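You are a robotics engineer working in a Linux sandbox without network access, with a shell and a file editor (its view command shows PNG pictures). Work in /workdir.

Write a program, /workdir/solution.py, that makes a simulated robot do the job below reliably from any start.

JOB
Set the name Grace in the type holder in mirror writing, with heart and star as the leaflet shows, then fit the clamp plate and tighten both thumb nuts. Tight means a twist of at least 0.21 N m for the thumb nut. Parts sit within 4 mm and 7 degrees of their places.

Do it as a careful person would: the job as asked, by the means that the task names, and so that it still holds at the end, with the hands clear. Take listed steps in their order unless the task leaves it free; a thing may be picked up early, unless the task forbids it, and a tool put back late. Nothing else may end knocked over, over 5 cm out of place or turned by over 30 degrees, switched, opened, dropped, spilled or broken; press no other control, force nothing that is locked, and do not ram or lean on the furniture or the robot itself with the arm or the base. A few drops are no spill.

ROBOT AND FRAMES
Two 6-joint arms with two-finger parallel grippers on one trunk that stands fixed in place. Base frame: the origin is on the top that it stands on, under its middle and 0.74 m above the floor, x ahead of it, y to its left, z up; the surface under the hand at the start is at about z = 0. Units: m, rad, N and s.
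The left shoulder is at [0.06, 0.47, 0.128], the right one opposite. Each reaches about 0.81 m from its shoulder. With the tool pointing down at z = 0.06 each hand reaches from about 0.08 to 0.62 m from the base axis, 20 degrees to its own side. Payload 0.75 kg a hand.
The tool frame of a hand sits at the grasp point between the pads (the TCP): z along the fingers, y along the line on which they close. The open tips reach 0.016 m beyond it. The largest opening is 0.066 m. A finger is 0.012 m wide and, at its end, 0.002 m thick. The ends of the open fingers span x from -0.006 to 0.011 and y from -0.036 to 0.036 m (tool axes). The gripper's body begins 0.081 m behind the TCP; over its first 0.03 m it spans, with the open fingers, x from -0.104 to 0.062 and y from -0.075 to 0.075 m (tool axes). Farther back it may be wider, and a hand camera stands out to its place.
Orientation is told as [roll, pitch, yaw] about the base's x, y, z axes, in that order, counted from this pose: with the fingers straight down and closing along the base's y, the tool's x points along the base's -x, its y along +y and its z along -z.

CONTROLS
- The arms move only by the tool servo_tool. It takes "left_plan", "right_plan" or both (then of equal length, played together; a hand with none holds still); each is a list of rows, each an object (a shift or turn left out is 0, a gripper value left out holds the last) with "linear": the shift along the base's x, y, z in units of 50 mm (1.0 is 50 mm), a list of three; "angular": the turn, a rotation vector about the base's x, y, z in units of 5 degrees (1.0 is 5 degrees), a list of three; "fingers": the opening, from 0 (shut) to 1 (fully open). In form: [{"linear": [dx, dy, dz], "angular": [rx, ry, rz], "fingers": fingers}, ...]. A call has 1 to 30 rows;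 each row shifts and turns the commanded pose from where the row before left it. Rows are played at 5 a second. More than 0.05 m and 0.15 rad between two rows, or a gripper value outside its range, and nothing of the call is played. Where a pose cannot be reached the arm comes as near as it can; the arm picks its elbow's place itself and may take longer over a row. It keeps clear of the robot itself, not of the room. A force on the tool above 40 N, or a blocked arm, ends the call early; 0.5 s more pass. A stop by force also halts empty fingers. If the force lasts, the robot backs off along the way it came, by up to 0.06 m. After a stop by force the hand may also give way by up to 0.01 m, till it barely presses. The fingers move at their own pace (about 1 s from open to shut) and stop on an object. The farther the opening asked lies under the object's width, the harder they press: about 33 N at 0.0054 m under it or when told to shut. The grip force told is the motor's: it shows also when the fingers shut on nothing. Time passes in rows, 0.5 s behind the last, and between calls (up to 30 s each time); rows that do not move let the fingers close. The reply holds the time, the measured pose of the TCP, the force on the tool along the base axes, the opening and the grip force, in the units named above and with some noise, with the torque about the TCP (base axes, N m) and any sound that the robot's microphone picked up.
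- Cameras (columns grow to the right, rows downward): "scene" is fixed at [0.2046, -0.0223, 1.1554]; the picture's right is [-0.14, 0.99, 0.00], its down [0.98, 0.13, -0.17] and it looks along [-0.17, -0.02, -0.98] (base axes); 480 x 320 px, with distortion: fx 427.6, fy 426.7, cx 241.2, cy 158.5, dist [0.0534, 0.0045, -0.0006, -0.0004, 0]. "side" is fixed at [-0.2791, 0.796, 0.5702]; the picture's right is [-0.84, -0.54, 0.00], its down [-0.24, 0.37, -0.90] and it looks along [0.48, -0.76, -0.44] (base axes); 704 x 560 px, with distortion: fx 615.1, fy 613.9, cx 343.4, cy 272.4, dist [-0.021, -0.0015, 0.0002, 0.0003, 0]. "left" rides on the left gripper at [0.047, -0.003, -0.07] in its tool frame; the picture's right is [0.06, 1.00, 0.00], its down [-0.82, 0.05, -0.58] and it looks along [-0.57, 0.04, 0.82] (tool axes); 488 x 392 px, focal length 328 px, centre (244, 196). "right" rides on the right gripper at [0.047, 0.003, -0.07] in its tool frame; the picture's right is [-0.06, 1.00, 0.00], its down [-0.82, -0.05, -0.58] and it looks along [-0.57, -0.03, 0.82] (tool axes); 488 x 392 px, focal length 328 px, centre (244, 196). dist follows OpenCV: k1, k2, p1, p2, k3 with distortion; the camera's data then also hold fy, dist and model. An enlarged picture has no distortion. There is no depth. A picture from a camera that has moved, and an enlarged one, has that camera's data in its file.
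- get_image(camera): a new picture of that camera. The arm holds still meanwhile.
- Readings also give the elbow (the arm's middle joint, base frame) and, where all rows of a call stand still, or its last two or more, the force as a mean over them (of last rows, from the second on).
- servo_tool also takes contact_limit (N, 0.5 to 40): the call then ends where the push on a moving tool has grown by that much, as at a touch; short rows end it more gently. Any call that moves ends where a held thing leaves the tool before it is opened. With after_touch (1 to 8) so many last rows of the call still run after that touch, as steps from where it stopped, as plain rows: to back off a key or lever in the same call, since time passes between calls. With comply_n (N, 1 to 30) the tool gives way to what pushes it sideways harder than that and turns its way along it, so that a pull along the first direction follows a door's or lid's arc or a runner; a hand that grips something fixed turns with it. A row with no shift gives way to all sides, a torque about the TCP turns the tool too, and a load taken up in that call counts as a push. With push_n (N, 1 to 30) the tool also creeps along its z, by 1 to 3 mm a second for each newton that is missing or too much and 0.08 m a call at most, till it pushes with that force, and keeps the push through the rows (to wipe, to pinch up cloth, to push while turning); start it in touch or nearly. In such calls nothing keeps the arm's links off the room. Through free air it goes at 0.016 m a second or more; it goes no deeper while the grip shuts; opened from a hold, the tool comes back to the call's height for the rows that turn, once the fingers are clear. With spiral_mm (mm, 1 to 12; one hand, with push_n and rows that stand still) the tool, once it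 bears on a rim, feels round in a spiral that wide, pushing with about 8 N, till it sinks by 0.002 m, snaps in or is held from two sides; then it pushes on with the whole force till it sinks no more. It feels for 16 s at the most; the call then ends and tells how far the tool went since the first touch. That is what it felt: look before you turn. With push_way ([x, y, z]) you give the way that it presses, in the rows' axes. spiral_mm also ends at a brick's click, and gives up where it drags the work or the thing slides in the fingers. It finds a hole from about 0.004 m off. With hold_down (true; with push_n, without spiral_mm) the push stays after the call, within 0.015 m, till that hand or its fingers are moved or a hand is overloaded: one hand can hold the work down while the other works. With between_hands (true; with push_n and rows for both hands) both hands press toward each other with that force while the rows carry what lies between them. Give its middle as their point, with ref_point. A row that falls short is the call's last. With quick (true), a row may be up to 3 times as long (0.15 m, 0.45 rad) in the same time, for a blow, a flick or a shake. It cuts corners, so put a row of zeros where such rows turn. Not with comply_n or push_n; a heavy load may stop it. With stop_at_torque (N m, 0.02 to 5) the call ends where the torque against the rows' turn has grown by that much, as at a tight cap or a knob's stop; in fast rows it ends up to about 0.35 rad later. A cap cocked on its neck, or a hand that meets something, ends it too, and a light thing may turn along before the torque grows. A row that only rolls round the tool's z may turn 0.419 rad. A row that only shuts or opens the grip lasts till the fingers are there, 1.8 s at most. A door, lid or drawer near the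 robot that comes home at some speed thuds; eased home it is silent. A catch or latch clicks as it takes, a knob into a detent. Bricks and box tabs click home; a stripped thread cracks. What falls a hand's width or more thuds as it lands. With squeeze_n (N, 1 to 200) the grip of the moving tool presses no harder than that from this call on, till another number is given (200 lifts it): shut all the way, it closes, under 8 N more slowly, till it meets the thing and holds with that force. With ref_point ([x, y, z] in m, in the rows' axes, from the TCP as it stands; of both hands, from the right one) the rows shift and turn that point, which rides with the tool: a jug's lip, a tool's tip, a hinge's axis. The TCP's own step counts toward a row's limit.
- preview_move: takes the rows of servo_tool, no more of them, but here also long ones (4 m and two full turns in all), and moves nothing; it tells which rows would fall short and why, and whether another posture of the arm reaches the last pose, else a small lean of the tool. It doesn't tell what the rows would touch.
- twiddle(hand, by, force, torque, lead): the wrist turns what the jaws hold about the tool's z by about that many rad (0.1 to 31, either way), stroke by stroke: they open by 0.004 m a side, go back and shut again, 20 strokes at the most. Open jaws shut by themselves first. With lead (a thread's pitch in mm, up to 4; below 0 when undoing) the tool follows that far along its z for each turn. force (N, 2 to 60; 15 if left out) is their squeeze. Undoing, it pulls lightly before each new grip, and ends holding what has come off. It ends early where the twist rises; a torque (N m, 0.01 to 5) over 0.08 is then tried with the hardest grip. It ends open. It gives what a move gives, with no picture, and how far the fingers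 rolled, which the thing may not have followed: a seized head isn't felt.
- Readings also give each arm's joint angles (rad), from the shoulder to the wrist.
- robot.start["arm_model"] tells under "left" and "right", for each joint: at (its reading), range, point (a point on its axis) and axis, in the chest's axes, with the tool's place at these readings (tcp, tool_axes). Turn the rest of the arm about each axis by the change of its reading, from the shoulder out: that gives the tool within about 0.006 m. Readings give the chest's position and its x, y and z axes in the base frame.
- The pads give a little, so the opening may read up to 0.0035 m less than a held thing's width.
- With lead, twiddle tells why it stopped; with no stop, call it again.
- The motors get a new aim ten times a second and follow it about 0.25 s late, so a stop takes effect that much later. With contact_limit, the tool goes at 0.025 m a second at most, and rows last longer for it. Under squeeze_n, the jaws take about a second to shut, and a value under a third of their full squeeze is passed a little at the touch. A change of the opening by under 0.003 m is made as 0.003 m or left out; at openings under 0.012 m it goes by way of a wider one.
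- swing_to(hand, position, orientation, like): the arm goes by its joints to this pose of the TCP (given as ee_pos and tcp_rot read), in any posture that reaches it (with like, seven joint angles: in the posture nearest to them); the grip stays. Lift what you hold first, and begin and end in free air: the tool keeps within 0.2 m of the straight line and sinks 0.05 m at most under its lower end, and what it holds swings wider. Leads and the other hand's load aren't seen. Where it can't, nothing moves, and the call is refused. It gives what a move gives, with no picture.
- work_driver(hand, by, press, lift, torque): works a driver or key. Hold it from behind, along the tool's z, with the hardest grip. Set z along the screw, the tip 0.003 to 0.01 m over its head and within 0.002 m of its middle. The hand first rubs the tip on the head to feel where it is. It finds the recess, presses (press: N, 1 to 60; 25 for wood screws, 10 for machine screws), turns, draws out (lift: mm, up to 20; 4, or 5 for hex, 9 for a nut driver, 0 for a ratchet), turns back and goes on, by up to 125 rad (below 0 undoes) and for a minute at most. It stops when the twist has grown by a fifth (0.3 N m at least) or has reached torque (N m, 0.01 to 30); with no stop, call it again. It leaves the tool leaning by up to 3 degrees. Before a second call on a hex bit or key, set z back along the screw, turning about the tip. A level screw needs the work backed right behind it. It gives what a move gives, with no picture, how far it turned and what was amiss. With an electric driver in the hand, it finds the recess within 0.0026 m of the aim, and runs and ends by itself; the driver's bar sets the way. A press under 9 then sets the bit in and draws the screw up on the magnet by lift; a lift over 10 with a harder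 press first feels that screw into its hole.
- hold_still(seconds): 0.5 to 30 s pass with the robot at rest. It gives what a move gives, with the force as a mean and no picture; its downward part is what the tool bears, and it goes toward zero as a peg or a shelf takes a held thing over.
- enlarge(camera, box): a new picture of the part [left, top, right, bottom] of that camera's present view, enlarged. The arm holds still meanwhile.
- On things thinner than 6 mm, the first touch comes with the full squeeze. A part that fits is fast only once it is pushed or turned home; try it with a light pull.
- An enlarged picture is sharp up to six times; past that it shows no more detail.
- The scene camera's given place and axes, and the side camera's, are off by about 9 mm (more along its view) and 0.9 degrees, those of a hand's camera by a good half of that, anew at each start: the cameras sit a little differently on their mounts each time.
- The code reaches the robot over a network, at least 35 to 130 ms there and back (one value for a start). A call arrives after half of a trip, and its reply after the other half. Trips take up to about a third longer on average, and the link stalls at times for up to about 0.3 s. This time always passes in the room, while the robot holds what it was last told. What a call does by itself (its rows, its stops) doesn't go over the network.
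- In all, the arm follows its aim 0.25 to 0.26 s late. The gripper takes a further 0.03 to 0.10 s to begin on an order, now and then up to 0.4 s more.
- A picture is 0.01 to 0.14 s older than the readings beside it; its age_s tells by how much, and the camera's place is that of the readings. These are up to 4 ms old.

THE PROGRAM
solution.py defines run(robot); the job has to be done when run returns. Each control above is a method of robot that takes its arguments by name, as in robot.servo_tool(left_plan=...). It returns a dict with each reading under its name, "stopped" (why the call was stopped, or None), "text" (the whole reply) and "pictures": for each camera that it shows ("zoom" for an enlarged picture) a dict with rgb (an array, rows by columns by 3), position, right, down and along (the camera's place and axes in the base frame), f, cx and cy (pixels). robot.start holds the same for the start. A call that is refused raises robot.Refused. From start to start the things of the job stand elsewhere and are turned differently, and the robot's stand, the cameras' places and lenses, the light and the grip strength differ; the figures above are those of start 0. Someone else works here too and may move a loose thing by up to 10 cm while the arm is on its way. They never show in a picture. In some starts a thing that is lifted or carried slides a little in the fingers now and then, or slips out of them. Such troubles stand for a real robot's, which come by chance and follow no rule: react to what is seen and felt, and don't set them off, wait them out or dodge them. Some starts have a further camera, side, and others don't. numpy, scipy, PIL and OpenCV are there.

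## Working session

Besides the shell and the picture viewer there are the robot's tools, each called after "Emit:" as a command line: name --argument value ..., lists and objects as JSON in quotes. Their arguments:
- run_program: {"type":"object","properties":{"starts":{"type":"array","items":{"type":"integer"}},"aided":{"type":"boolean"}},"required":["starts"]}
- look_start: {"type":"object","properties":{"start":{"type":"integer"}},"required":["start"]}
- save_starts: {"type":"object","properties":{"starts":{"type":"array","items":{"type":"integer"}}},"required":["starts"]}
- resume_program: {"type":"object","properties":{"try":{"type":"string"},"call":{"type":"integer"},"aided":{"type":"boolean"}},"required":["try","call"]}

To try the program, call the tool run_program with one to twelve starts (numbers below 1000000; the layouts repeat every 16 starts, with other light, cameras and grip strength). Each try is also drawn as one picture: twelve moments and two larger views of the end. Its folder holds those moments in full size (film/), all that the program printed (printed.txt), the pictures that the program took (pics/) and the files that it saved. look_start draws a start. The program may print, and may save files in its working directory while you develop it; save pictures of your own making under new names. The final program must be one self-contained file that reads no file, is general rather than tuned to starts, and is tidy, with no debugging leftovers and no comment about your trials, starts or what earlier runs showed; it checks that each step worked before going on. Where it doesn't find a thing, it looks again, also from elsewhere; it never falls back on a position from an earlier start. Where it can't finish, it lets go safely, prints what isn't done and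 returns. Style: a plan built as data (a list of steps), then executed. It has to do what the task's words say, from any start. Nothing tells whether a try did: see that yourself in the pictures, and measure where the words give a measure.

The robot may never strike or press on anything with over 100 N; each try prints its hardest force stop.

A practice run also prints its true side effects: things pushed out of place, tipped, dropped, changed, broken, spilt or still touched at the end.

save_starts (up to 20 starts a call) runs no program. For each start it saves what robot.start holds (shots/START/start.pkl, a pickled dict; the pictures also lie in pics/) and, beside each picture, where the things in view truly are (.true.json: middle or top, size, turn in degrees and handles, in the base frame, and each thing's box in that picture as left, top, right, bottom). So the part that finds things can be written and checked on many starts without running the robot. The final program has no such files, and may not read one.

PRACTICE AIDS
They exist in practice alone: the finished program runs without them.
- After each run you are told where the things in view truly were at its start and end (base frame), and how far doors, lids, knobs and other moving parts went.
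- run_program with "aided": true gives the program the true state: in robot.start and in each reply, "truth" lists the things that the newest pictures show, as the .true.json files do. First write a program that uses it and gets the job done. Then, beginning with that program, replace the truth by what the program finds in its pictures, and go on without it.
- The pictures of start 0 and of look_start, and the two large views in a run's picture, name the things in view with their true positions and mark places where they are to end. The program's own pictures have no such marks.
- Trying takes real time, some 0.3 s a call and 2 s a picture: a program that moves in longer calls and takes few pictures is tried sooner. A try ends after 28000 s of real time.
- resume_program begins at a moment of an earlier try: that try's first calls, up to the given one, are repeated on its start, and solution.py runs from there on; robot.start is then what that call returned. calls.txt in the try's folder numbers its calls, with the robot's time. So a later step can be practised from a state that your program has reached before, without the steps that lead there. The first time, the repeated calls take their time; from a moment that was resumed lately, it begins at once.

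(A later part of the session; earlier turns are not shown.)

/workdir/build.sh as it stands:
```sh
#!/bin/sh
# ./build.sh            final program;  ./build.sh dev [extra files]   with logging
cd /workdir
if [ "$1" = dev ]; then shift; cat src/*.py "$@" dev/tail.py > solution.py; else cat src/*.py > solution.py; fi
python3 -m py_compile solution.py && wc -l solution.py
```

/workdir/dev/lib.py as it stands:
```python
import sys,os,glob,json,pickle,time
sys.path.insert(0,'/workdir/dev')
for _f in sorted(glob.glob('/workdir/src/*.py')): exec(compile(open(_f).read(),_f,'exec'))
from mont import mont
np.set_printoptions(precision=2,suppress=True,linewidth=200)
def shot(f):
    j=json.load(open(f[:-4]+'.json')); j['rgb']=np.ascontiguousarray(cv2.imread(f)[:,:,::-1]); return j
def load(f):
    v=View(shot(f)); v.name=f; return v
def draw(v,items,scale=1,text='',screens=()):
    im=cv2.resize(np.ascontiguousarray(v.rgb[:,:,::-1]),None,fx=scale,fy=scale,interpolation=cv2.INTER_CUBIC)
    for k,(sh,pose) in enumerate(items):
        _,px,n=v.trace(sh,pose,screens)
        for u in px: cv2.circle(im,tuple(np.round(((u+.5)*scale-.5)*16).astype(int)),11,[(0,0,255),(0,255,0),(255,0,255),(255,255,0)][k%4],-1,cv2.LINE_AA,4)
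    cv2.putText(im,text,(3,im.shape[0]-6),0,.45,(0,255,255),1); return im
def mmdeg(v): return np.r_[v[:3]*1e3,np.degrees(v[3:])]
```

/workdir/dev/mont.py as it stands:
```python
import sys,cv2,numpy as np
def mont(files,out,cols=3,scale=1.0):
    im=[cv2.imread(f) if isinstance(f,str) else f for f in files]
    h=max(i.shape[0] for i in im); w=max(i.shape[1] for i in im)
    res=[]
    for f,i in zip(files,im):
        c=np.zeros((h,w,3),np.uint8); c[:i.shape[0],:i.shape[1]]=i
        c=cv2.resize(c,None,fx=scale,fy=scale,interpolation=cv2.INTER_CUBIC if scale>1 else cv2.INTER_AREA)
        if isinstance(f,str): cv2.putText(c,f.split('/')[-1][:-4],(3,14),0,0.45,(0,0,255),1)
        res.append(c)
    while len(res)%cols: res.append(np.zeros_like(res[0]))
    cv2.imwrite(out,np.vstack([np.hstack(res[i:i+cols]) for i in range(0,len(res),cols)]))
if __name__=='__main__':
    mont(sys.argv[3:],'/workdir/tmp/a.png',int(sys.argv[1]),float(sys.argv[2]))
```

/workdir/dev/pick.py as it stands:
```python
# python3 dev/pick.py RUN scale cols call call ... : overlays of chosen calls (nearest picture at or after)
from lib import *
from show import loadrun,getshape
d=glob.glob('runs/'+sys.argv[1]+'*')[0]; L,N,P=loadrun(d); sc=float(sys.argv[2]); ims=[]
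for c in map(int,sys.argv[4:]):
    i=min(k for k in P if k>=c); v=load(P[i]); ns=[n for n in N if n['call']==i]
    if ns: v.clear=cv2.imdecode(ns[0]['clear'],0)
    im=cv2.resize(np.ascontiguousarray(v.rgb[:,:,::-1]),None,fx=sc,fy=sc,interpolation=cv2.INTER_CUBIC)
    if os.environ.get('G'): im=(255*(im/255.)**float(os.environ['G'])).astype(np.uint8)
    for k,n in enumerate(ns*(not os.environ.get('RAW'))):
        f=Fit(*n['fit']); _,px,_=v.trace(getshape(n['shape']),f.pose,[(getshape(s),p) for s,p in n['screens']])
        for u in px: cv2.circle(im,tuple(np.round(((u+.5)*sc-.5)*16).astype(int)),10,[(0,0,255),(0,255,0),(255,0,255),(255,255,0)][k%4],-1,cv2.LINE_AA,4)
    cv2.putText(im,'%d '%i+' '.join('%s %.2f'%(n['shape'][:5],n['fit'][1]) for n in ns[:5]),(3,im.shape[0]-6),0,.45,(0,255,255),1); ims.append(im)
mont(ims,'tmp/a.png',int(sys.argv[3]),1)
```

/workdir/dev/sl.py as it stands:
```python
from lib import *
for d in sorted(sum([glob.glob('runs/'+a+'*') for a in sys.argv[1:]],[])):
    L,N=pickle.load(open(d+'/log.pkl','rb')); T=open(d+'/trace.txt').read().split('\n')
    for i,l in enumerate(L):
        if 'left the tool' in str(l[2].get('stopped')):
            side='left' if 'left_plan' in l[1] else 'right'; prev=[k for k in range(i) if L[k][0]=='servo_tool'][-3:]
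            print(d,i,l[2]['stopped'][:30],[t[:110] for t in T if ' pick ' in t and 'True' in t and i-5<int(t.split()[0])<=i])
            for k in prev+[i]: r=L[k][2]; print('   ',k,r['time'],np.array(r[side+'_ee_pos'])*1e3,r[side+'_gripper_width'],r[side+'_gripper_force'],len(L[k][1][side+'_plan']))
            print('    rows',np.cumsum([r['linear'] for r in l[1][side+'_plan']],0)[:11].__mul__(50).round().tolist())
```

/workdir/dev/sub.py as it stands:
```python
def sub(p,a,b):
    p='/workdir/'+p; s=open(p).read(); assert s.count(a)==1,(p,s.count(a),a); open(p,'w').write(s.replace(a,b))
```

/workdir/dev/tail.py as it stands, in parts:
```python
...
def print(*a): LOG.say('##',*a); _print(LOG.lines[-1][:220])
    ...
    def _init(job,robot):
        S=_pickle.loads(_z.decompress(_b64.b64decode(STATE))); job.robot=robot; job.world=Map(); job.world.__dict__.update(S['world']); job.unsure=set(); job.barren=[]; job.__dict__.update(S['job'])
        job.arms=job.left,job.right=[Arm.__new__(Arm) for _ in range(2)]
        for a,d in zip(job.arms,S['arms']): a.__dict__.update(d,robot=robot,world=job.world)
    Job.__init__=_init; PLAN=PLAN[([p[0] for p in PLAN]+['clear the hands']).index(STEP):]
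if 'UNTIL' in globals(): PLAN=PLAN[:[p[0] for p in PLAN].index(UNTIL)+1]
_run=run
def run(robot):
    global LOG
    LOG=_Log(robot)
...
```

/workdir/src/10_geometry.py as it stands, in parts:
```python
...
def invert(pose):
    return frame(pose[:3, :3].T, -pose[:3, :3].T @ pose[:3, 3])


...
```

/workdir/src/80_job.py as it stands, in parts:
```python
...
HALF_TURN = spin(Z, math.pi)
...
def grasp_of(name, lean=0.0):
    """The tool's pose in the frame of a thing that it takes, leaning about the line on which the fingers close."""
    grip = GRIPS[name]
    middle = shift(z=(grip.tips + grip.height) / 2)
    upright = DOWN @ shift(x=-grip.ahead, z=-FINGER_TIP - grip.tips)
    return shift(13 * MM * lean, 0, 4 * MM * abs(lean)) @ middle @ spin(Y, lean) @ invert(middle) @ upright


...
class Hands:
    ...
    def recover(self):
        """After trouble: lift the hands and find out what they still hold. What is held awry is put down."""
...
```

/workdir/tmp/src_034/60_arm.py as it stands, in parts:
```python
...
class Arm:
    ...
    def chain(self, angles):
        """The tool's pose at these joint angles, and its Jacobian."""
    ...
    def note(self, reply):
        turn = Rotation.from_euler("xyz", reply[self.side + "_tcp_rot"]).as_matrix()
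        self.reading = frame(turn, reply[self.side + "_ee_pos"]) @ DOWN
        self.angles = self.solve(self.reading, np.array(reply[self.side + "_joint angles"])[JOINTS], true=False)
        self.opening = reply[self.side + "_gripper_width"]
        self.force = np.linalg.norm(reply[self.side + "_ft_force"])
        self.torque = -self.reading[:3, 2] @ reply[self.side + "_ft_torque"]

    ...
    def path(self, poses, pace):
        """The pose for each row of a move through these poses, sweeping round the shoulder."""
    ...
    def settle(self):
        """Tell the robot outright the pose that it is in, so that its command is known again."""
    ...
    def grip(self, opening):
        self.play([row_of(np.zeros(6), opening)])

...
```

Emit:
resume_program --try "034_start103" --call 27

```text
start 103: the program ran to its end; ended at 109 s after 59 calls; force stops 0; side effects: none; picture: runs/036_start103/film.png
truly, at the start (base frame, m): star type middle [0.211, 0.08, 0.017], turned -104.0 degrees; letter e type middle [0.288, 0.174, 0.017], turned -107.0 degrees; letter c type middle [0.312, 0.055, 0.017], turned -104.0 degrees; letter a type middle [0.338, 0.162, 0.017], turned -107.0 degrees; letter r type middle [0.237, 0.186, 0.017], turned -107.0 degrees; letter g type middle [0.275, 0.121, 0.017], turned -101.0 degrees; heart type middle [0.224, 0.133, 0.017], turned -101.0 degrees; clamp plate middle [0.379, -0.292, 0.011], turned 87.0 degrees; thumb nut middle [0.203, -0.265, 0.008], turned 57.0 degrees; thumb nut middle [0.123, -0.281, 0.008], turned -15.0 degrees; letter b type middle [0.325, 0.109, 0.017], turned -101.0 degrees; letter k type middle [0.262, 0.067, 0.017], turned -104.0 degrees; type case middle [0.275, 0.121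, 0.004], turned -104.0 degrees; type holder middle [0.3, -0.263, 0.024], turned -90.0 degrees; leaflet middle [0.592, -0.203, 0.133], turned -93.0 degrees; plate rest middle [0.41, -0.37, 0.007], turned -90.0 degrees
truly, at the end (base frame, m): star type middle [0.301, -0.146, 0.03], turned -90.0 degrees; letter e type middle [0.288, 0.174, 0.017], turned -107.0 degrees; letter c type middle [0.312, 0.055, 0.017], turned -104.0 degrees; letter a type middle [0.338, 0.162, 0.017], turned -107.0 degrees; letter r type middle [0.237, 0.186, 0.017], turned -107.0 degrees; letter g type middle [0.275, 0.121, 0.017], turned -101.0 degrees; heart type middle [0.224, 0.133, 0.017], turned -101.0 degrees; clamp plate middle [0.379, -0.292, 0.011], turned 87.0 degrees; thumb nut middle [0.203, -0.265, 0.008], turned 57.0 degrees; thumb nut middle [0.123, -0.281, 0.008], turned -15.0 degrees; type holder middle [0.3, -0.262, 0.024], turned -90.0 degrees; type case middle [0.275, 0.121, 0.004], turned -104.0 degrees; plate rest middle [0.41, -0.37, 0.007], turned -90.0 degrees; letter b type middle [0.325, 0.109, 0.017], turned -101.0 degrees; letter k type middle [0.262, 0.067, 0.017], turned -104.0 degrees; leaflet middle [0.592, -0.203, 0.133], turned -93.0 degrees
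59 t109 ## Done.
calls 60 time 109.2 cpu 4.4
```

```bash
cd /workdir && cat > dev/at.py <<'E'
# python3 dev/at.py RUN CALL ARM LOAD ["until words"] [extra files]: build a dev program that goes on after trouble at that call
import sys,glob,pickle,base64,zlib,os
d=glob.glob('/workdir/runs/'+sys.argv[1]+'*')[0]; L,N=pickle.load(open(d+'/log.pkl','rb')); call=int(sys.argv[2])
n=[n for n in N if n['kind']=='state' and n['call']<=call][-1]
s='\nSTATE=%r\nSTEP=%r\nBASE=%d\nLOST=%r\n'%(base64.b64encode(zlib.compress(n['state'])).decode(),n['step'],call,(sys.argv[3],sys.argv[4]))
s+='UNTIL=%r\n'%(sys.argv[5] if len(sys.argv)>5 and sys.argv[5] else n['step'])
open('/workdir/tmp/state.py','w').write(s); os.system('/workdir/build.sh dev tmp/state.py '+' '.join(sys.argv[6:])); print('resume',os.path.basename(d),call,n['step'])
E
python3 - <<'E'
import sys; sys.path.insert(0,'dev')
from sub import sub
sub('dev/tail.py',"a.__dict__.update(d,robot=robot,world=job.world)\n","""a.__dict__.update(d,robot=robot,world=job.world)
        if 'LOST' in globals():
            for a in job.arms:
                a.note(robot.start); a.aim=a.angles; a.command=a.chain(a.angles+a.sag)[0]; a.adrift=True
            a=getattr(job,LOST[0]); a.load=LOST[1]; a.hold=invert(HALF_TURN@grasp_of(LOST[1])); a.settle(); a.grip(0); job.recover()
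""")
E
python3 dev/at.py 034_start103 64 right star
```

```text
1606 solution.py
resume 034_start103 64 set the type star
```

Emit:
resume_program --try "034_start103" --call 64

```text
start 103: the program ran to its end; ended at 385 s after 209 calls; force stops 0; side effects: none; picture: runs/037_start103/film.png
truly, at the start (base frame, m): star type middle [0.211, 0.08, 0.017], turned -104.0 degrees; letter e type middle [0.288, 0.174, 0.017], turned -107.0 degrees; letter c type middle [0.312, 0.055, 0.017], turned -104.0 degrees; letter a type middle [0.338, 0.162, 0.017], turned -107.0 degrees; letter r type middle [0.237, 0.186, 0.017], turned -107.0 degrees; letter g type middle [0.275, 0.121, 0.017], turned -101.0 degrees; heart type middle [0.224, 0.133, 0.017], turned -101.0 degrees; clamp plate middle [0.379, -0.292, 0.011], turned 87.0 degrees; thumb nut middle [0.203, -0.265, 0.008], turned 57.0 degrees; thumb nut middle [0.123, -0.281, 0.008], turned -15.0 degrees; letter b type middle [0.325, 0.109, 0.017], turned -101.0 degrees; letter k type middle [0.262, 0.067, 0.017], turned -104.0 degrees; type case middle [0.275, 0.121, 0.004], turned -104.0 degrees; type holder middle [0.3, -0.263, 0.024], turned -90.0 degrees; leaflet middle [0.592, -0.203, 0.133], turned -93.0 degrees; plate rest middle [0.41, -0.37, 0.007], turned -90.0 degrees
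truly, at the end (base frame, m): star type middle [0.301, -0.146, 0.03], turned -90.0 degrees; letter e type middle [0.288, 0.174, 0.017], turned -107.0 degrees; letter c type middle [0.312, 0.055, 0.017], turned -104.0 degrees; letter a type middle [0.338, 0.162, 0.017], turned -107.0 degrees; letter r type middle [0.237, 0.186, 0.017], turned -107.0 degrees; letter g type middle [0.275, 0.121, 0.017], turned -101.0 degrees; heart type middle [0.224, 0.133, 0.017], turned -101.0 degrees; clamp plate middle [0.379, -0.292, 0.011], turned 87.0 degrees; thumb nut middle [0.203, -0.265, 0.008], turned 57.0 degrees; thumb nut middle [0.123, -0.281, 0.008], turned -15.0 degrees; type holder middle [0.3, -0.262, 0.024], turned -90.0 degrees; type case middle [0.275, 0.121, 0.004], turned -104.0 degrees; plate rest middle [0.41, -0.37, 0.007], turned -90.0 degrees; letter b type middle [0.325, 0.109, 0.017], turned -101.0 degrees; letter k type middle [0.262, 0.067, 0.017], turned -104.0 degrees; leaflet middle [0.592, -0.203, 0.133], turned -93.0 degrees
209 t385 ## Done.
calls 210 time 385.2 cpu 27.2
```

```bash
cd /workdir && cut -c1-230 runs/037*/trace.txt
```

```text
1 t86   ! swing_to None []
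4 t88   ! swing_to None []
7 t93 STEP set the type star
27 t106   take_in ['A', 'B', 'C', 'E', 'G', 'K', 'R', 'far nut', 'heart', 'holder', 'near nut', 'plate', 'spot', 'star', 'yard'] unsure {'star'} room 0.057 [array([ 0.16, -0.01]), array([0.32, 0.36])] he0.97 K0.92 G0.92 C0.91 R0.8
32 t128   inspect star on its end [ 156.  -99.   -3.   -3.   -3. -159.] {'star': (0.37, 0.49, 0.26), 'side': (0.62, 0.68, 0.57), ' end': (0.89, 0.87, 0.92), 'head': (0.61, 0.71, 0.51)}
32 t128   pick left star on its end False [  0.   0.   0.   0. 180.   0.] 0.0403
38 t142   go r star on its end [ 1.   0.  46.8] miss [-0.7 -2.4 -3.4  0.6 -0.2  0.2] F [0.6, 2.4, -0.4] st0.85
40 t144   go r star on its end [ 1.   0.  46.8] miss [-1.1 -1.8 -1.   0.  -0.4 -0.1] F [0.1, 2.0, -0.2] st0.82
42 t145   go r star on its end [ 1.   0.  25.8] miss [-0.1 -1.2 -0.9  0.1 -0.1  0.2] F [-0.3, 2.7, 0.4] st0.85
44 t147   go r star on its end [ 1.   0.  25.8] miss [ 0.4 -0.1 -0.5 -0.  -0.2  0. ] F [2.1, 3.5, 0.1] st0.88
47 t149   pick right star on its end True [ -1.4  -0.  -25.3   0.3  -0.3  -0.2] 0.0198
57 t176   put_down right [1.3, 3.0, 0.3]
75 t181   take_in ['A', 'B', 'C', 'E', 'G', 'K', 'R', 'far nut', 'heart', 'holder', 'near nut', 'plate', 'spot', 'star', 'yard'] unsure {'star'} room 0.055 [array([ 0.22, -0.02]), array([0.32, 0.36])] he0.97 K0.92 R0.91 C0.90 G0.9
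80 t205   inspect star on its end [153. -10.  -3.  -3.  -2. -90.] {'star': (0.32, 0.35, 0.28), 'side': (0.42, 0.41, 0.44), ' end': (0.86, 0.88, 0.84), 'head': (0.58, 0.6, 0.56)}
86 t219   go l star on its end [ 1.   0.  46.8] miss [ 0.2  1.1 -0.1 -0.  -0.7 -0.2] F [0.4, 1.3, -0.3] st0.95
88 t221   go l star on its end [ 1.   0.  25.8] miss [-0.5 -0.5 -1.4 -0.1  0.1 -0.2] F [-0.6, 2.7, -0.7] st0.92
90 t223   go l star on its end [ 1.   0.  25.8] miss [ 0.4 -1.  -1.1 -0.  -0.2  0.2] F [0.4, -0.5, -0.7] st0.90
93 t225   pick left star on its end True [ -1.    0.  -24.5  -0.4   1.5   0.4] 0.0198
107 t248   put_down left yard [-0.6, 0.2, -0.4]
112 t256   go l star on its end [-21.    0.   38.7] miss [-0.8 -3.1 -1.3 -0.3  0.2 -0.1] F [0.2, -0.8, 0.9] st0.98
114 t258   go l star on its end [-21.    0.   38.7] miss [-0.1 -1.6 -0.9  0.1 -0.  -0.3] F [1.9, -3.2, -1.1] st0.98
116 t260   go l star on its end [-7.   0.  23.1] miss [-0.7 -0.5  0.3 -0.1  0.4  0.1] F [0.3, 0.5, -1.0] st0.74
119 t262   pick left star on its end True [ -9.7  -0.  -22.4   0.1  38.9  -0. ] 0.02
127 t279   put_down left yard [0.0, -1.4, -1.2]
146 t290   take_in ['A', 'B', 'C', 'E', 'G', 'K', 'R', 'far nut', 'heart', 'holder', 'near nut', 'plate', 'spot', 'star', 'yard'] unsure set() room 0.056 [array([ 0.16, -0.01]), array([0.41, 0.3 ])] he0.97 K0.92 R0.91 G0.90 C0.90 
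147 t301   pick right star False [  0.   0.   0.   0. 180.   0.] 0.0658
155 t315   go l star [-1.   0.  44.8] miss [-1.3 -0.2 -2.2  0.1 -0.2  0.1] F [0.3, -0.3, -0.7] st0.77
157 t317   go l star [-1.   0.  28.2] miss [ 0.7  0.1 -1.2  0.1 -0.2 -0. ] F [1.0, 0.5, -1.2] st0.67
159 t318   go l star [-1.   0.  28.2] miss [ 1.2  0.5 -0.7  0.  -0.4  0.1] F [0.5, -0.2, -0.3] st0.71
162 t321   pick left star True [   0.4   -0.   -27.6    0.6    0.3 -179.8] 0.0202
171 t343   put_down left [1.8, -2.4, -0.7]
176 t351   go r star [-1.   0.  44.8] miss [-1.3 -0.9  0.9  0.2  0.4  0.2] F [0.1, 2.2, -0.2] st0.75
178 t353   go r star [-1.   0.  28.2] miss [-0.9 -0.4  1.  -0.   0.5 -0.2] F [-0.4, -1.8, -0.8] st0.73
181 t356   pick right star True [  -1.9   -0.1  -29.4   -0.8    0.4 -180. ] 0.0202
183 t359   hover st0.77 st0.78 HO0.85 rowX []
185 t361   go r holder [-41.3   0.   21. ] miss [-2.1  0.6  1.5  0.3  0.5 -0. ] F [2.6, 3.3, -0.7] st0.76 st0.78 HO0.81
187 t362   go r holder [-41.3   0.   21. ] miss [ 0.3 -1.4  1.  -0.  -0.1 -0. ] F [-1.3, -0.4, -2.0] st0.77 st0.78 HO0.79
189 t364   go r holder [-43.3   0.    7. ] miss [-0.8 -0.5  1.5  0.3  0.1 -0.2] F [2.2, 1.9, -0.7] st0.74 st0.74 HO0.83
189 t364   enter [-47.3   0.    0. ]
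191 t366   go r holder [-47.3   0.    2. ] miss [ 0.4 -1.6  0.5  0.1  0.1  0.2] F [-2.0, -1.8, -2.3] st0.74 st0.74 HO0.73
193 t367   go r holder [-47.3   0.    2. ] miss [ 0.9 -1.4 -0.1 -0.1 -0.  -0. ] F [-0.4, -2.6, -2.0] st0.75 st0.74 HO0.72
195 t369   go r holder [-47.3   0.    2. ] miss [ 0.3 -1.  -0.2 -0.1 -0.  -0. ] F [-0.9, -2.0, -2.8] st0.73 st0.73 HO0.79
197 t370   go r holder [-47.3   0.    2. ] miss [ 0.4 -0.4  0.1  0.   0.1 -0.2] F [-1.9, -2.9, -1.6] st0.77 st0.77 HO0.79
199 t372   go r holder [-47.3   0.   -4.7] miss [-1.9  0.7 -0.7  0.1  0.3  0.2] F [-0.6, -0.2, -2.1] st0.74 st0.75 HO0.77
201 t374   go r holder [-47.3   0.   -9. ] miss [-3.2  0.8  1.2  0.1  0.7  0.2] F [1.9, 1.9, 0.4] st0.74 st0.75 HO0.81
203 t376   go r holder [-56.3   1.5  -8. ] miss [ 2.6 -0.5  0.1 -0.2 -0.2 -0.2] F [-2.3, -4.9, -0.7] st0.80 st0.81 HO0.76
207 t379   check star [-0.5  0.5 -0.4 -0.7  0.1  0.1] st0.82
207 t379 STEP clear the hands
209 t385 ## Done.
```

```bash
cd /workdir; python3 dev/sl.py 033_start79 034_start102 034_start110 | grep -v '^   '; python3 dev/at.py 033_start79 133 left C
```

```text
runs/033_start79 133 stopped in row 10 (left hand): ['130 t149   pick left C True [ -1.4   0.1 -29.4   0.1   0.6   0.1] 0.0202']
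runs/034_start102 292 stopped in row 5 (right hand): ['291 t348   pick right R True [ -0.5  -0.  -28.7   0.5  -0.2 179.6] 0.02']
runs/034_start110 188 stopped in row 5 (right hand): ['187 t210   pick right A True [  -0.4   -0.   -29.1   -0.5    0.2 -179.9] 0.02']
1606 solution.py
resume 033_start79 133 set the type C
```

Emit:
resume_program --try "033_start79" --call 133

```text
start 79: the program ran to its end; ended at 587 s after 320 calls; force stops 0; side effects: none; picture: runs/038_start79/film.png
truly, at the start (base frame, m): star type middle [0.181, 0.047, 0.017], turned -54.0 degrees; letter e type middle [0.159, 0.167, 0.017], turned -57.0 degrees; letter c type middle [0.265, 0.108, 0.017], turned -54.0 degrees; letter a type middle [0.201, 0.197, 0.017], turned -57.0 degrees; letter r type middle [0.117, 0.136, 0.017], turned -57.0 degrees; letter g type middle [0.191, 0.122, 0.017], turned -51.0 degrees; heart type middle [0.149, 0.092, 0.017], turned -51.0 degrees; clamp plate middle [0.371, -0.339, 0.016], turned -77.0 degrees; thumb nut middle [0.308, -0.179, 0.008], turned 97.0 degrees; thumb nut middle [0.168, -0.321, 0.008], turned 164.0 degrees; letter b type middle [0.233, 0.153, 0.017], turned -51.0 degrees; type holder middle [0.25, -0.213, 0.024], turned -90.0 degrees; letter k type middle [0.223, 0.077, 0.017], turned -54.0 degrees; type case middle [0.191, 0.122, 0.004], turned -54.0 degrees; plate rest middle [0.38, -0.262, 0.007], turned -97.0 degrees; leaflet middle [0.567, -0.14, 0.133], turned -94.0 degrees
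truly, at the end (base frame, m): star type middle [0.251, -0.096, 0.03], turned -90.0 degrees; letter e type middle [0.251, -0.114, 0.03], turned -90.0 degrees; letter c type middle [0.199, -0.033, 0.008], turned 119.0 degrees; letter a type middle [0.201, 0.197, 0.017], turned -57.0 degrees; letter r type middle [0.117, 0.136, 0.017], turned -57.0 degrees; letter g type middle [0.191, 0.122, 0.017], turned -51.0 degrees; heart type middle [0.149, 0.092, 0.017], turned -51.0 degrees; clamp plate middle [0.371, -0.339, 0.016], turned -77.0 degrees; thumb nut middle [0.308, -0.179, 0.008], turned 97.0 degrees; thumb nut middle [0.168, -0.321, 0.008], turned 164.0 degrees; type holder middle [0.25, -0.212, 0.024], turned -90.0 degrees; letter b type middle [0.233, 0.153, 0.017], turned -51.0 degrees; type case middle [0.191, 0.122, 0.004], turned -54.0 degrees; plate rest middle [0.38, -0.262, 0.007], turned -97.0 degrees; letter k type middle [0.223, 0.077, 0.017], turned -54.0 degrees; leaflet middle [0.567, -0.14, 0.133], turned -94.0 degrees
46 t216 ## set the type C: the left hand does not come to rest over C on its side
91 t278 ## set the type C: the left hand does not come to rest over C on its side
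138 t341 ## set the type C: the left hand does not come to rest over C on its side
185 t402 ## set the type C: the left hand does not come to rest over C on its side
230 t462 ## set the type C: the left hand does not come to rest over C on its side
275 t522 ## set the type C: the left hand does not come to rest over C on its side
318 t580 ## set the type C: the left hand does not come to rest over C on its side
320 t587 ## Not done: set the type C
calls 321 time 587.0 cpu 64.5
```

```bash
cd /workdir && cut -c1-230 runs/038*/trace.txt | head -70
```

```text
1 t154   ! swing_to None []
6 t160   ! swing_to None []
7 t161 STEP set the type C
31 t175   take_in ['A', 'B', 'C', 'E', 'G', 'K', 'R', 'far nut', 'heart', 'holder', 'near nut', 'plate', 'spot', 'star', 'yard'] unsure {'C'} room 0.046 [array([ 0.14, -0.04]), array([0.37, 0.29])] he0.96 A0.90 K0.90 R0.88 G0.73 h
36 t198   inspect C on its side [206. -38.  -2.  -2.   1. 118.] {'C': (0.23, 0.24, 0.22), 'side': (0.95, 0.98, 0.92), ' end': (0.49, 0.62, 0.36), 'head': (0.52, 0.58, 0.46)}
42 t213   go l C on its side [-1.   0.  38.2] miss [ 0.4  0.2 -4.7 -0.2 -0.2  0.1] F [-2.2, 6.7, -0.9] C 0.98
44 t215   go l C on its side [-1.   0.  38.2] miss [-0.9  0.4 -1.8 -0.   0.   0.1] F [0.1, 3.3, -0.7] C 0.96
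46 t216   go l C on its side [-1.   0.  23.8] miss [-1.6  2.2  8.9  0.1  0.8  0.1] F [-0.6, 0.7, 14.5] C 0.97
46 t216 ## set the type C: the left hand does not come to rest over C on its side
74 t235   take_in ['A', 'B', 'C', 'E', 'G', 'K', 'R', 'far nut', 'heart', 'holder', 'near nut', 'plate', 'spot', 'star', 'yard'] unsure {'C'} room 0.046 [array([ 0.14, -0.04]), array([0.37, 0.29])] he0.97 A0.91 K0.89 R0.89 G0.88 B
79 t258   inspect C on its side [206. -38.  -2.  -2.   1. 118.] {'C': (0.31, 0.24, 0.38), 'side': (0.93, 0.98, 0.88), ' end': (0.51, 0.69, 0.34), 'head': (0.5, 0.5, 0.5)}
85 t274   go l C on its side [-1.   0.  38.2] miss [-0.   0.4 -5.5  0.1  0.1  0.1] F [-0.3, 1.4, -0.8] C 0.98
87 t275   go l C on its side [-1.   0.  38.2] miss [ 1.2 -1.2 -2.5 -0.2  0.  -0.4] F [0.0, -1.5, 0.3] C 0.97
89 t277   go l C on its side [-1.   0.  23.8] miss [ 0.2 -1.   8.6 -0.4  0.4  0.5] F [-1.6, 5.9, 8.4] C 0.95
91 t278   go l C on its side [-1.   0.  23.8] miss [ 0.  -1.   8.7 -0.   0.5  0.6] F [-4.1, 13.5, 16.6] C 0.94
91 t278 ## set the type C: the left hand does not come to rest over C on its side
119 t297   take_in ['A', 'B', 'C', 'E', 'G', 'K', 'R', 'far nut', 'heart', 'holder', 'near nut', 'plate', 'spot', 'star', 'yard'] unsure {'C'} room 0.046 [array([ 0.14, -0.04]), array([0.37, 0.29])] he0.97 K0.90 A0.90 G0.88 R0.88 
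124 t320   inspect C on its side [206. -38.  -2.  -2.   1. 118.] {'C': (0.23, 0.26, 0.21), 'side': (0.93, 0.99, 0.88), ' end': (0.63, 0.66, 0.6), 'head': (0.57, 0.59, 0.54)}
130 t335   go l C on its side [-1.   0.  38.2] miss [-0.1 -1.1 -5.5 -0.3 -0.1  0. ] F [0.1, 0.2, 2.5] C 0.98
132 t336   go l C on its side [-1.   0.  38.2] miss [-0.  -0.8 -4.2 -0.   0.   0. ] F [0.8, -1.1, -0.8] C 1.00
134 t338   go l C on its side [-1.   0.  38.2] miss [-0.6 -0.1 -1.3 -0.1  0.1  0.1] F [-1.1, 3.2, -0.2] C 0.99
136 t340   go l C on its side [-1.   0.  23.8] miss [-0.4  0.2  9.   0.2  0.8 -0.1] F [-2.5, 6.6, 7.5] C 0.98
138 t341   go l C on its side [-1.   0.  23.8] miss [-0.7  0.2  8.9  0.1  0.7  0.3] F [-4.4, 9.1, 13.3] C 0.98
138 t341 ## set the type C: the left hand does not come to rest over C on its side
166 t360   take_in ['A', 'B', 'C', 'E', 'G', 'K', 'R', 'far nut', 'heart', 'holder', 'near nut', 'plate', 'spot', 'star', 'yard'] unsure {'C'} room 0.046 [array([ 0.14, -0.04]), array([0.37, 0.29])] he0.97 A0.90 K0.90 G0.88 R0.88 
171 t382   inspect C on its side [206. -38.  -2.  -2.   1. 118.] {'C': (0.3, 0.31, 0.29), 'side': (0.92, 0.98, 0.86), ' end': (0.5, 0.63, 0.36), 'head': (0.54, 0.54, 0.54)}
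177 t397   go l C on its side [-1.   0.  38.2] miss [-0.4 -0.1 -5.7 -0.5 -0.4  0. ] F [-0.8, 2.1, -1.0] C 0.97
179 t398   go l C on its side [-1.   0.  38.2] miss [-0.8  0.4 -5.4 -0.2  0.  -0.1] F [1.0, -4.2, 0.2] C 0.98
181 t399   go l C on its side [-1.   0.  38.2] miss [-0.1 -1.2 -1.9 -0.  -0.2 -0.1] F [1.9, -6.6, 0.2] C 0.94
183 t401   go l C on its side [-1.   0.  23.8] miss [ 0.5 -1.1  9.   0.1  0.1  0.4] F [-0.5, 4.2, 5.1] C 0.98
185 t402   go l C on its side [-1.   0.  23.8] miss [ 0.7 -0.9  8.9 -0.1  0.6  0.3] F [-4.2, 14.2, 12.8] C 0.98
185 t402 ## set the type C: the left hand does not come to rest over C on its side
213 t421   take_in ['A', 'B', 'C', 'E', 'G', 'K', 'R', 'far nut', 'heart', 'holder', 'near nut', 'plate', 'spot', 'star', 'yard'] unsure {'C'} room 0.046 [array([ 0.14, -0.04]), array([0.37, 0.29])] he0.97 K0.89 A0.89 G0.89 R0.87 
218 t443   inspect C on its side [207. -38.  -1.  -1.   1. 119.] {'C': (0.29, 0.28, 0.3), 'side': (0.94, 0.97, 0.9), ' end': (0.51, 0.68, 0.34), 'head': (0.56, 0.54, 0.57)}
224 t458   go l C on its side [-1.   0.  38.2] miss [ 1.6 -0.6 -5.3 -0.2 -0.3  0.1] F [-0.6, 4.2, -0.9] C 1.00
226 t459   go l C on its side [-1.   0.  38.2] miss [ 0.2  0.1 -2.3 -0.1  0.1  0. ] F [-0.3, 2.1, -0.6] C 0.98
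228 t461   go l C on its side [-1.   0.  23.8] miss [-0.9  0.5  8.7 -0.1  0.4  0.4] F [-0.7, 2.7, 8.9] C 0.97
230 t462   go l C on its side [-1.   0.  23.8] miss [-0.9  0.5  8.7 -0.   0.7  0.4] F [-3.4, 7.5, 18.6] C 0.94
230 t462 ## set the type C: the left hand does not come to rest over C on its side
258 t481   take_in ['A', 'B', 'C', 'E', 'G', 'K', 'R', 'far nut', 'heart', 'holder', 'near nut', 'plate', 'spot', 'star', 'yard'] unsure {'C'} room 0.046 [array([ 0.14, -0.04]), array([0.37, 0.29])] he0.97 A0.91 K0.89 G0.89 R0.88 
263 t503   inspect C on its side [206. -38.  -2.  -2.   1. 119.] {'C': (0.24, 0.25, 0.23), 'side': (0.93, 0.97, 0.89), ' end': (0.52, 0.67, 0.37), 'head': (0.51, 0.54, 0.47)}
269 t517   go l C on its side [-1.   0.  38.2] miss [ 0.5 -0.5 -5.  -0.3 -0.2 -0. ] F [-1.4, 5.0, -1.7] C 0.98
271 t519   go l C on its side [-1.   0.  38.2] miss [-0.3  0.4 -2.2 -0.   0.1  0. ] F [1.2, -2.2, 0.5] C 0.95
273 t520   go l C on its side [-1.   0.  23.8] miss [-0.1  0.4  8.7  0.1  0.3  0. ] F [-2.2, 1.9, 9.1] C 0.98
275 t522   go l C on its side [-1.   0.  23.8] miss [0.  0.3 8.8 0.2 0.7 0.1] F [-5.7, 12.0, 13.4] C 0.96
275 t522 ## set the type C: the left hand does not come to rest over C on its side
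303 t540   take_in ['A', 'B', 'C', 'E', 'G', 'K', 'R', 'far nut', 'heart', 'holder', 'near nut', 'plate', 'spot', 'star', 'yard'] unsure {'C'} room 0.046 [array([ 0.14, -0.04]), array([0.37, 0.29])] he0.97 K0.89 A0.89 G0.88 R0.88 
308 t563   inspect C on its side [206. -38.  -2.  -1.   1. 118.] {'C': (0.24, 0.23, 0.25), 'side': (0.93, 0.99, 0.87), ' end': (0.5, 0.62, 0.38), 'head': (0.53, 0.53, 0.53)}
314 t577   go l C on its side [-1.   0.  38.2] miss [ 1.  -1.2 -5.4 -0.1  0.2 -0.5] F [-0.5, 1.8, -0.7] C 1.00
316 t578   go l C on its side [-1.   0.  38.2] miss [ 0.2  0.  -3.5 -0.  -0.1  0. ] F [-0.3, -1.3, 0.1] C 0.98
318 t580   go l C on its side [-1.   0.  23.8] miss [-1.3  0.5  9.5 -0.   0.7  0.5] F [-1.3, 1.7, 14.6] C 0.99
318 t580 ## set the type C: the left hand does not come to rest over C on its side
318 t580 STEP clear the hands
320 t587 ## Not done: set the type C
```

```bash
cd /workdir && RAW=1 python3 dev/pick.py 038 1.3 3 10 33 35 40 44 46
```

```text
(no output)
```

View /workdir/tmp/a.png

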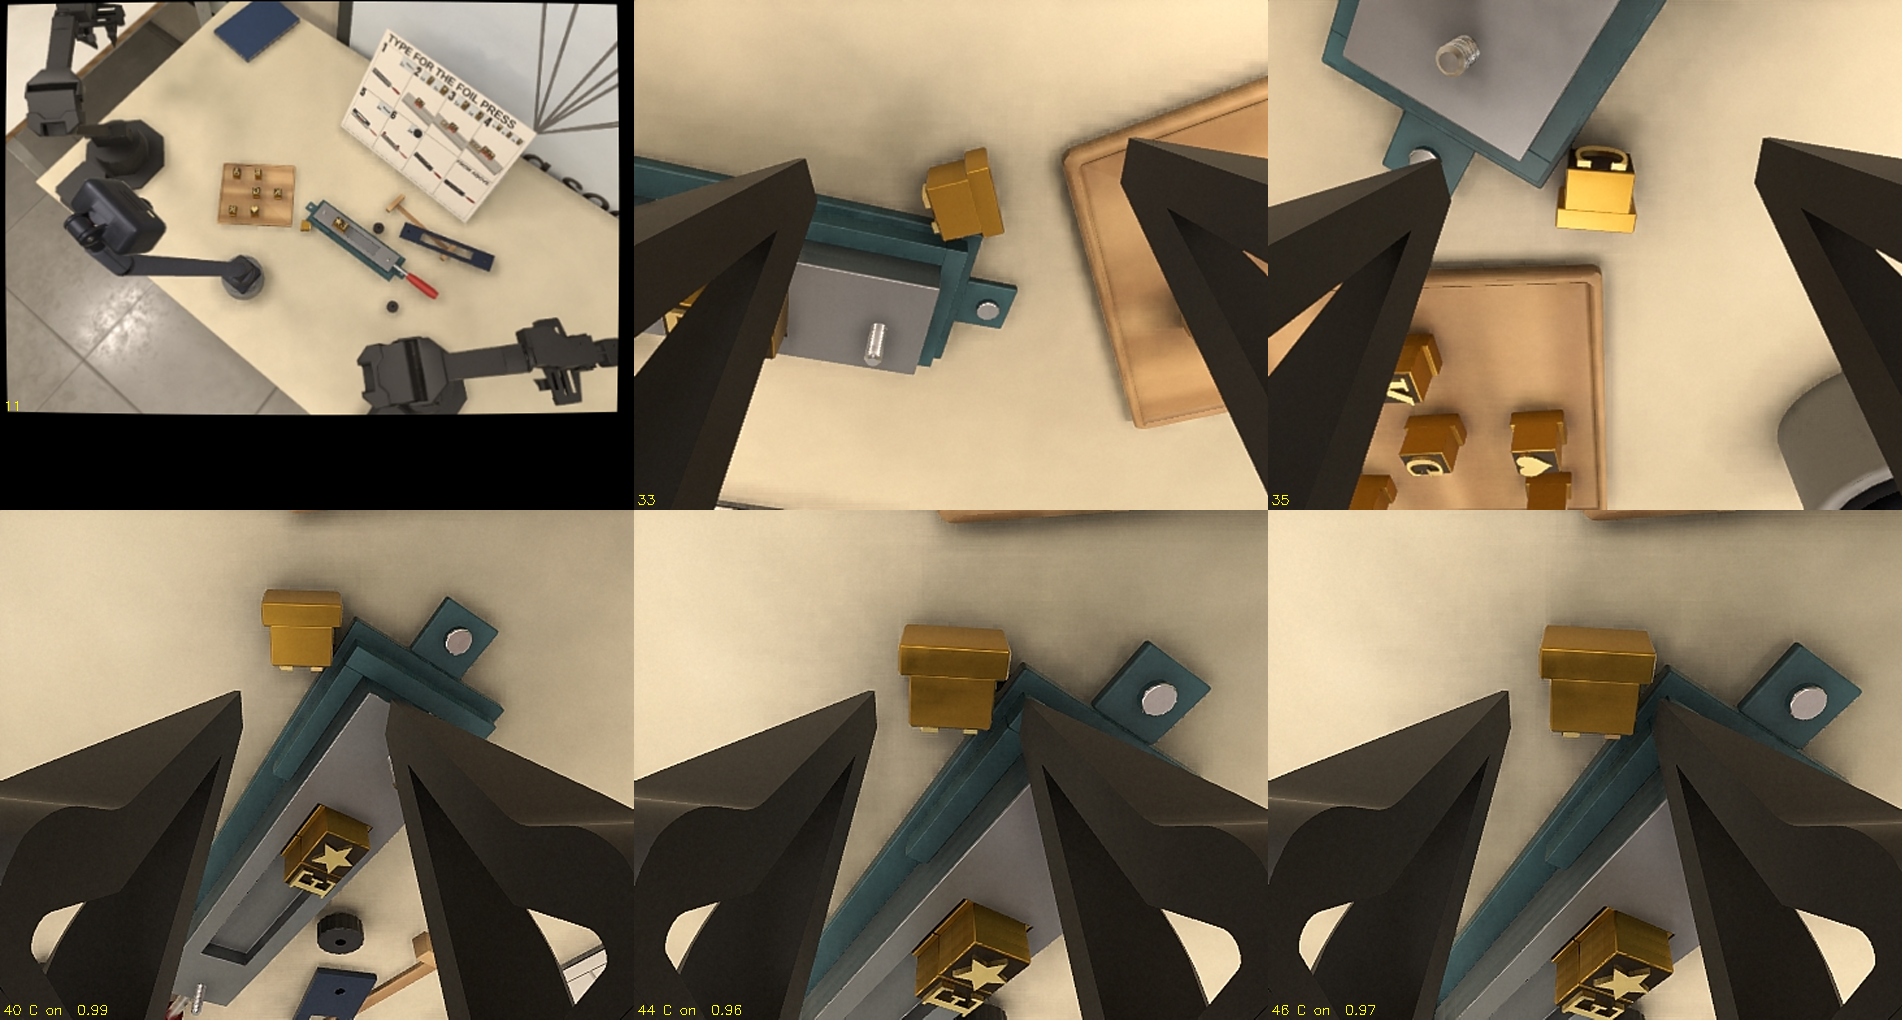

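```bash
cd /workdir && cat dev/s5.py; grep -n "truly, at the end" -m1 runs/034_start102/*.txt runs/034_start110/*.txt | cut -c1-100; ls runs/034_start102; RAW=1 python3 dev/pick.py 034_start102 1.5 2 296 && cp tmp/a.png tmp/b.png && RAW=1 python3 dev/pick.py 034_start110 1.5 2 193 && cp tmp/a.png tmp/c.png && python3 dev/mont.py 2 1 tmp/b.png tmp/c.png
```

```text
# patches, nuts and yard on stored mosaics
from lib import *
from show import loadrun
for d in sorted(sum([glob.glob('runs/'+a+'*') for a in sys.argv[1:]],[])):
    L,N,P=loadrun(d); I=[i for i in P if L[i][0]=='enlarge' and L[i][1]['camera']=='scene']
    for g in np.split(I,np.flatnonzero(np.diff(I)>1)+1)[:2]:
        V=[load(P[i]) for i in g]; ch=Chart(V,V[0].told)
        def sc(k):
            b=np.prod([ch.share(*a,0) for a in SKETCHES[k]],0); o=[]
            for _ in range(4): _,v,_,c=cv2.minMaxLoc(b); o.append('%.2f@%d,%d'%(v,*(ch.place_of(c)[:2]*100))); cv2.circle(b,c,8,0,-1)
            return ' '.join(o)
        y,r=ch.free_spot([np.array([.06,.47,0])],.15); s,q=ch.free_spot([np.array([.06,k,0]) for k in(.47,-.47)],.055)
        print(d[5:],g[0],'B',sc('fallen type')[:24],'| N',sc('nut')[:36],'| FN',sc('fallen nut'),'| yard',y[:2,3],round(r,2),'spot',s[:2,3],round(q,3))
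calls.txt
film
film.png
log.pkl
pics
printed.txt
solution.py
trace.txt
```

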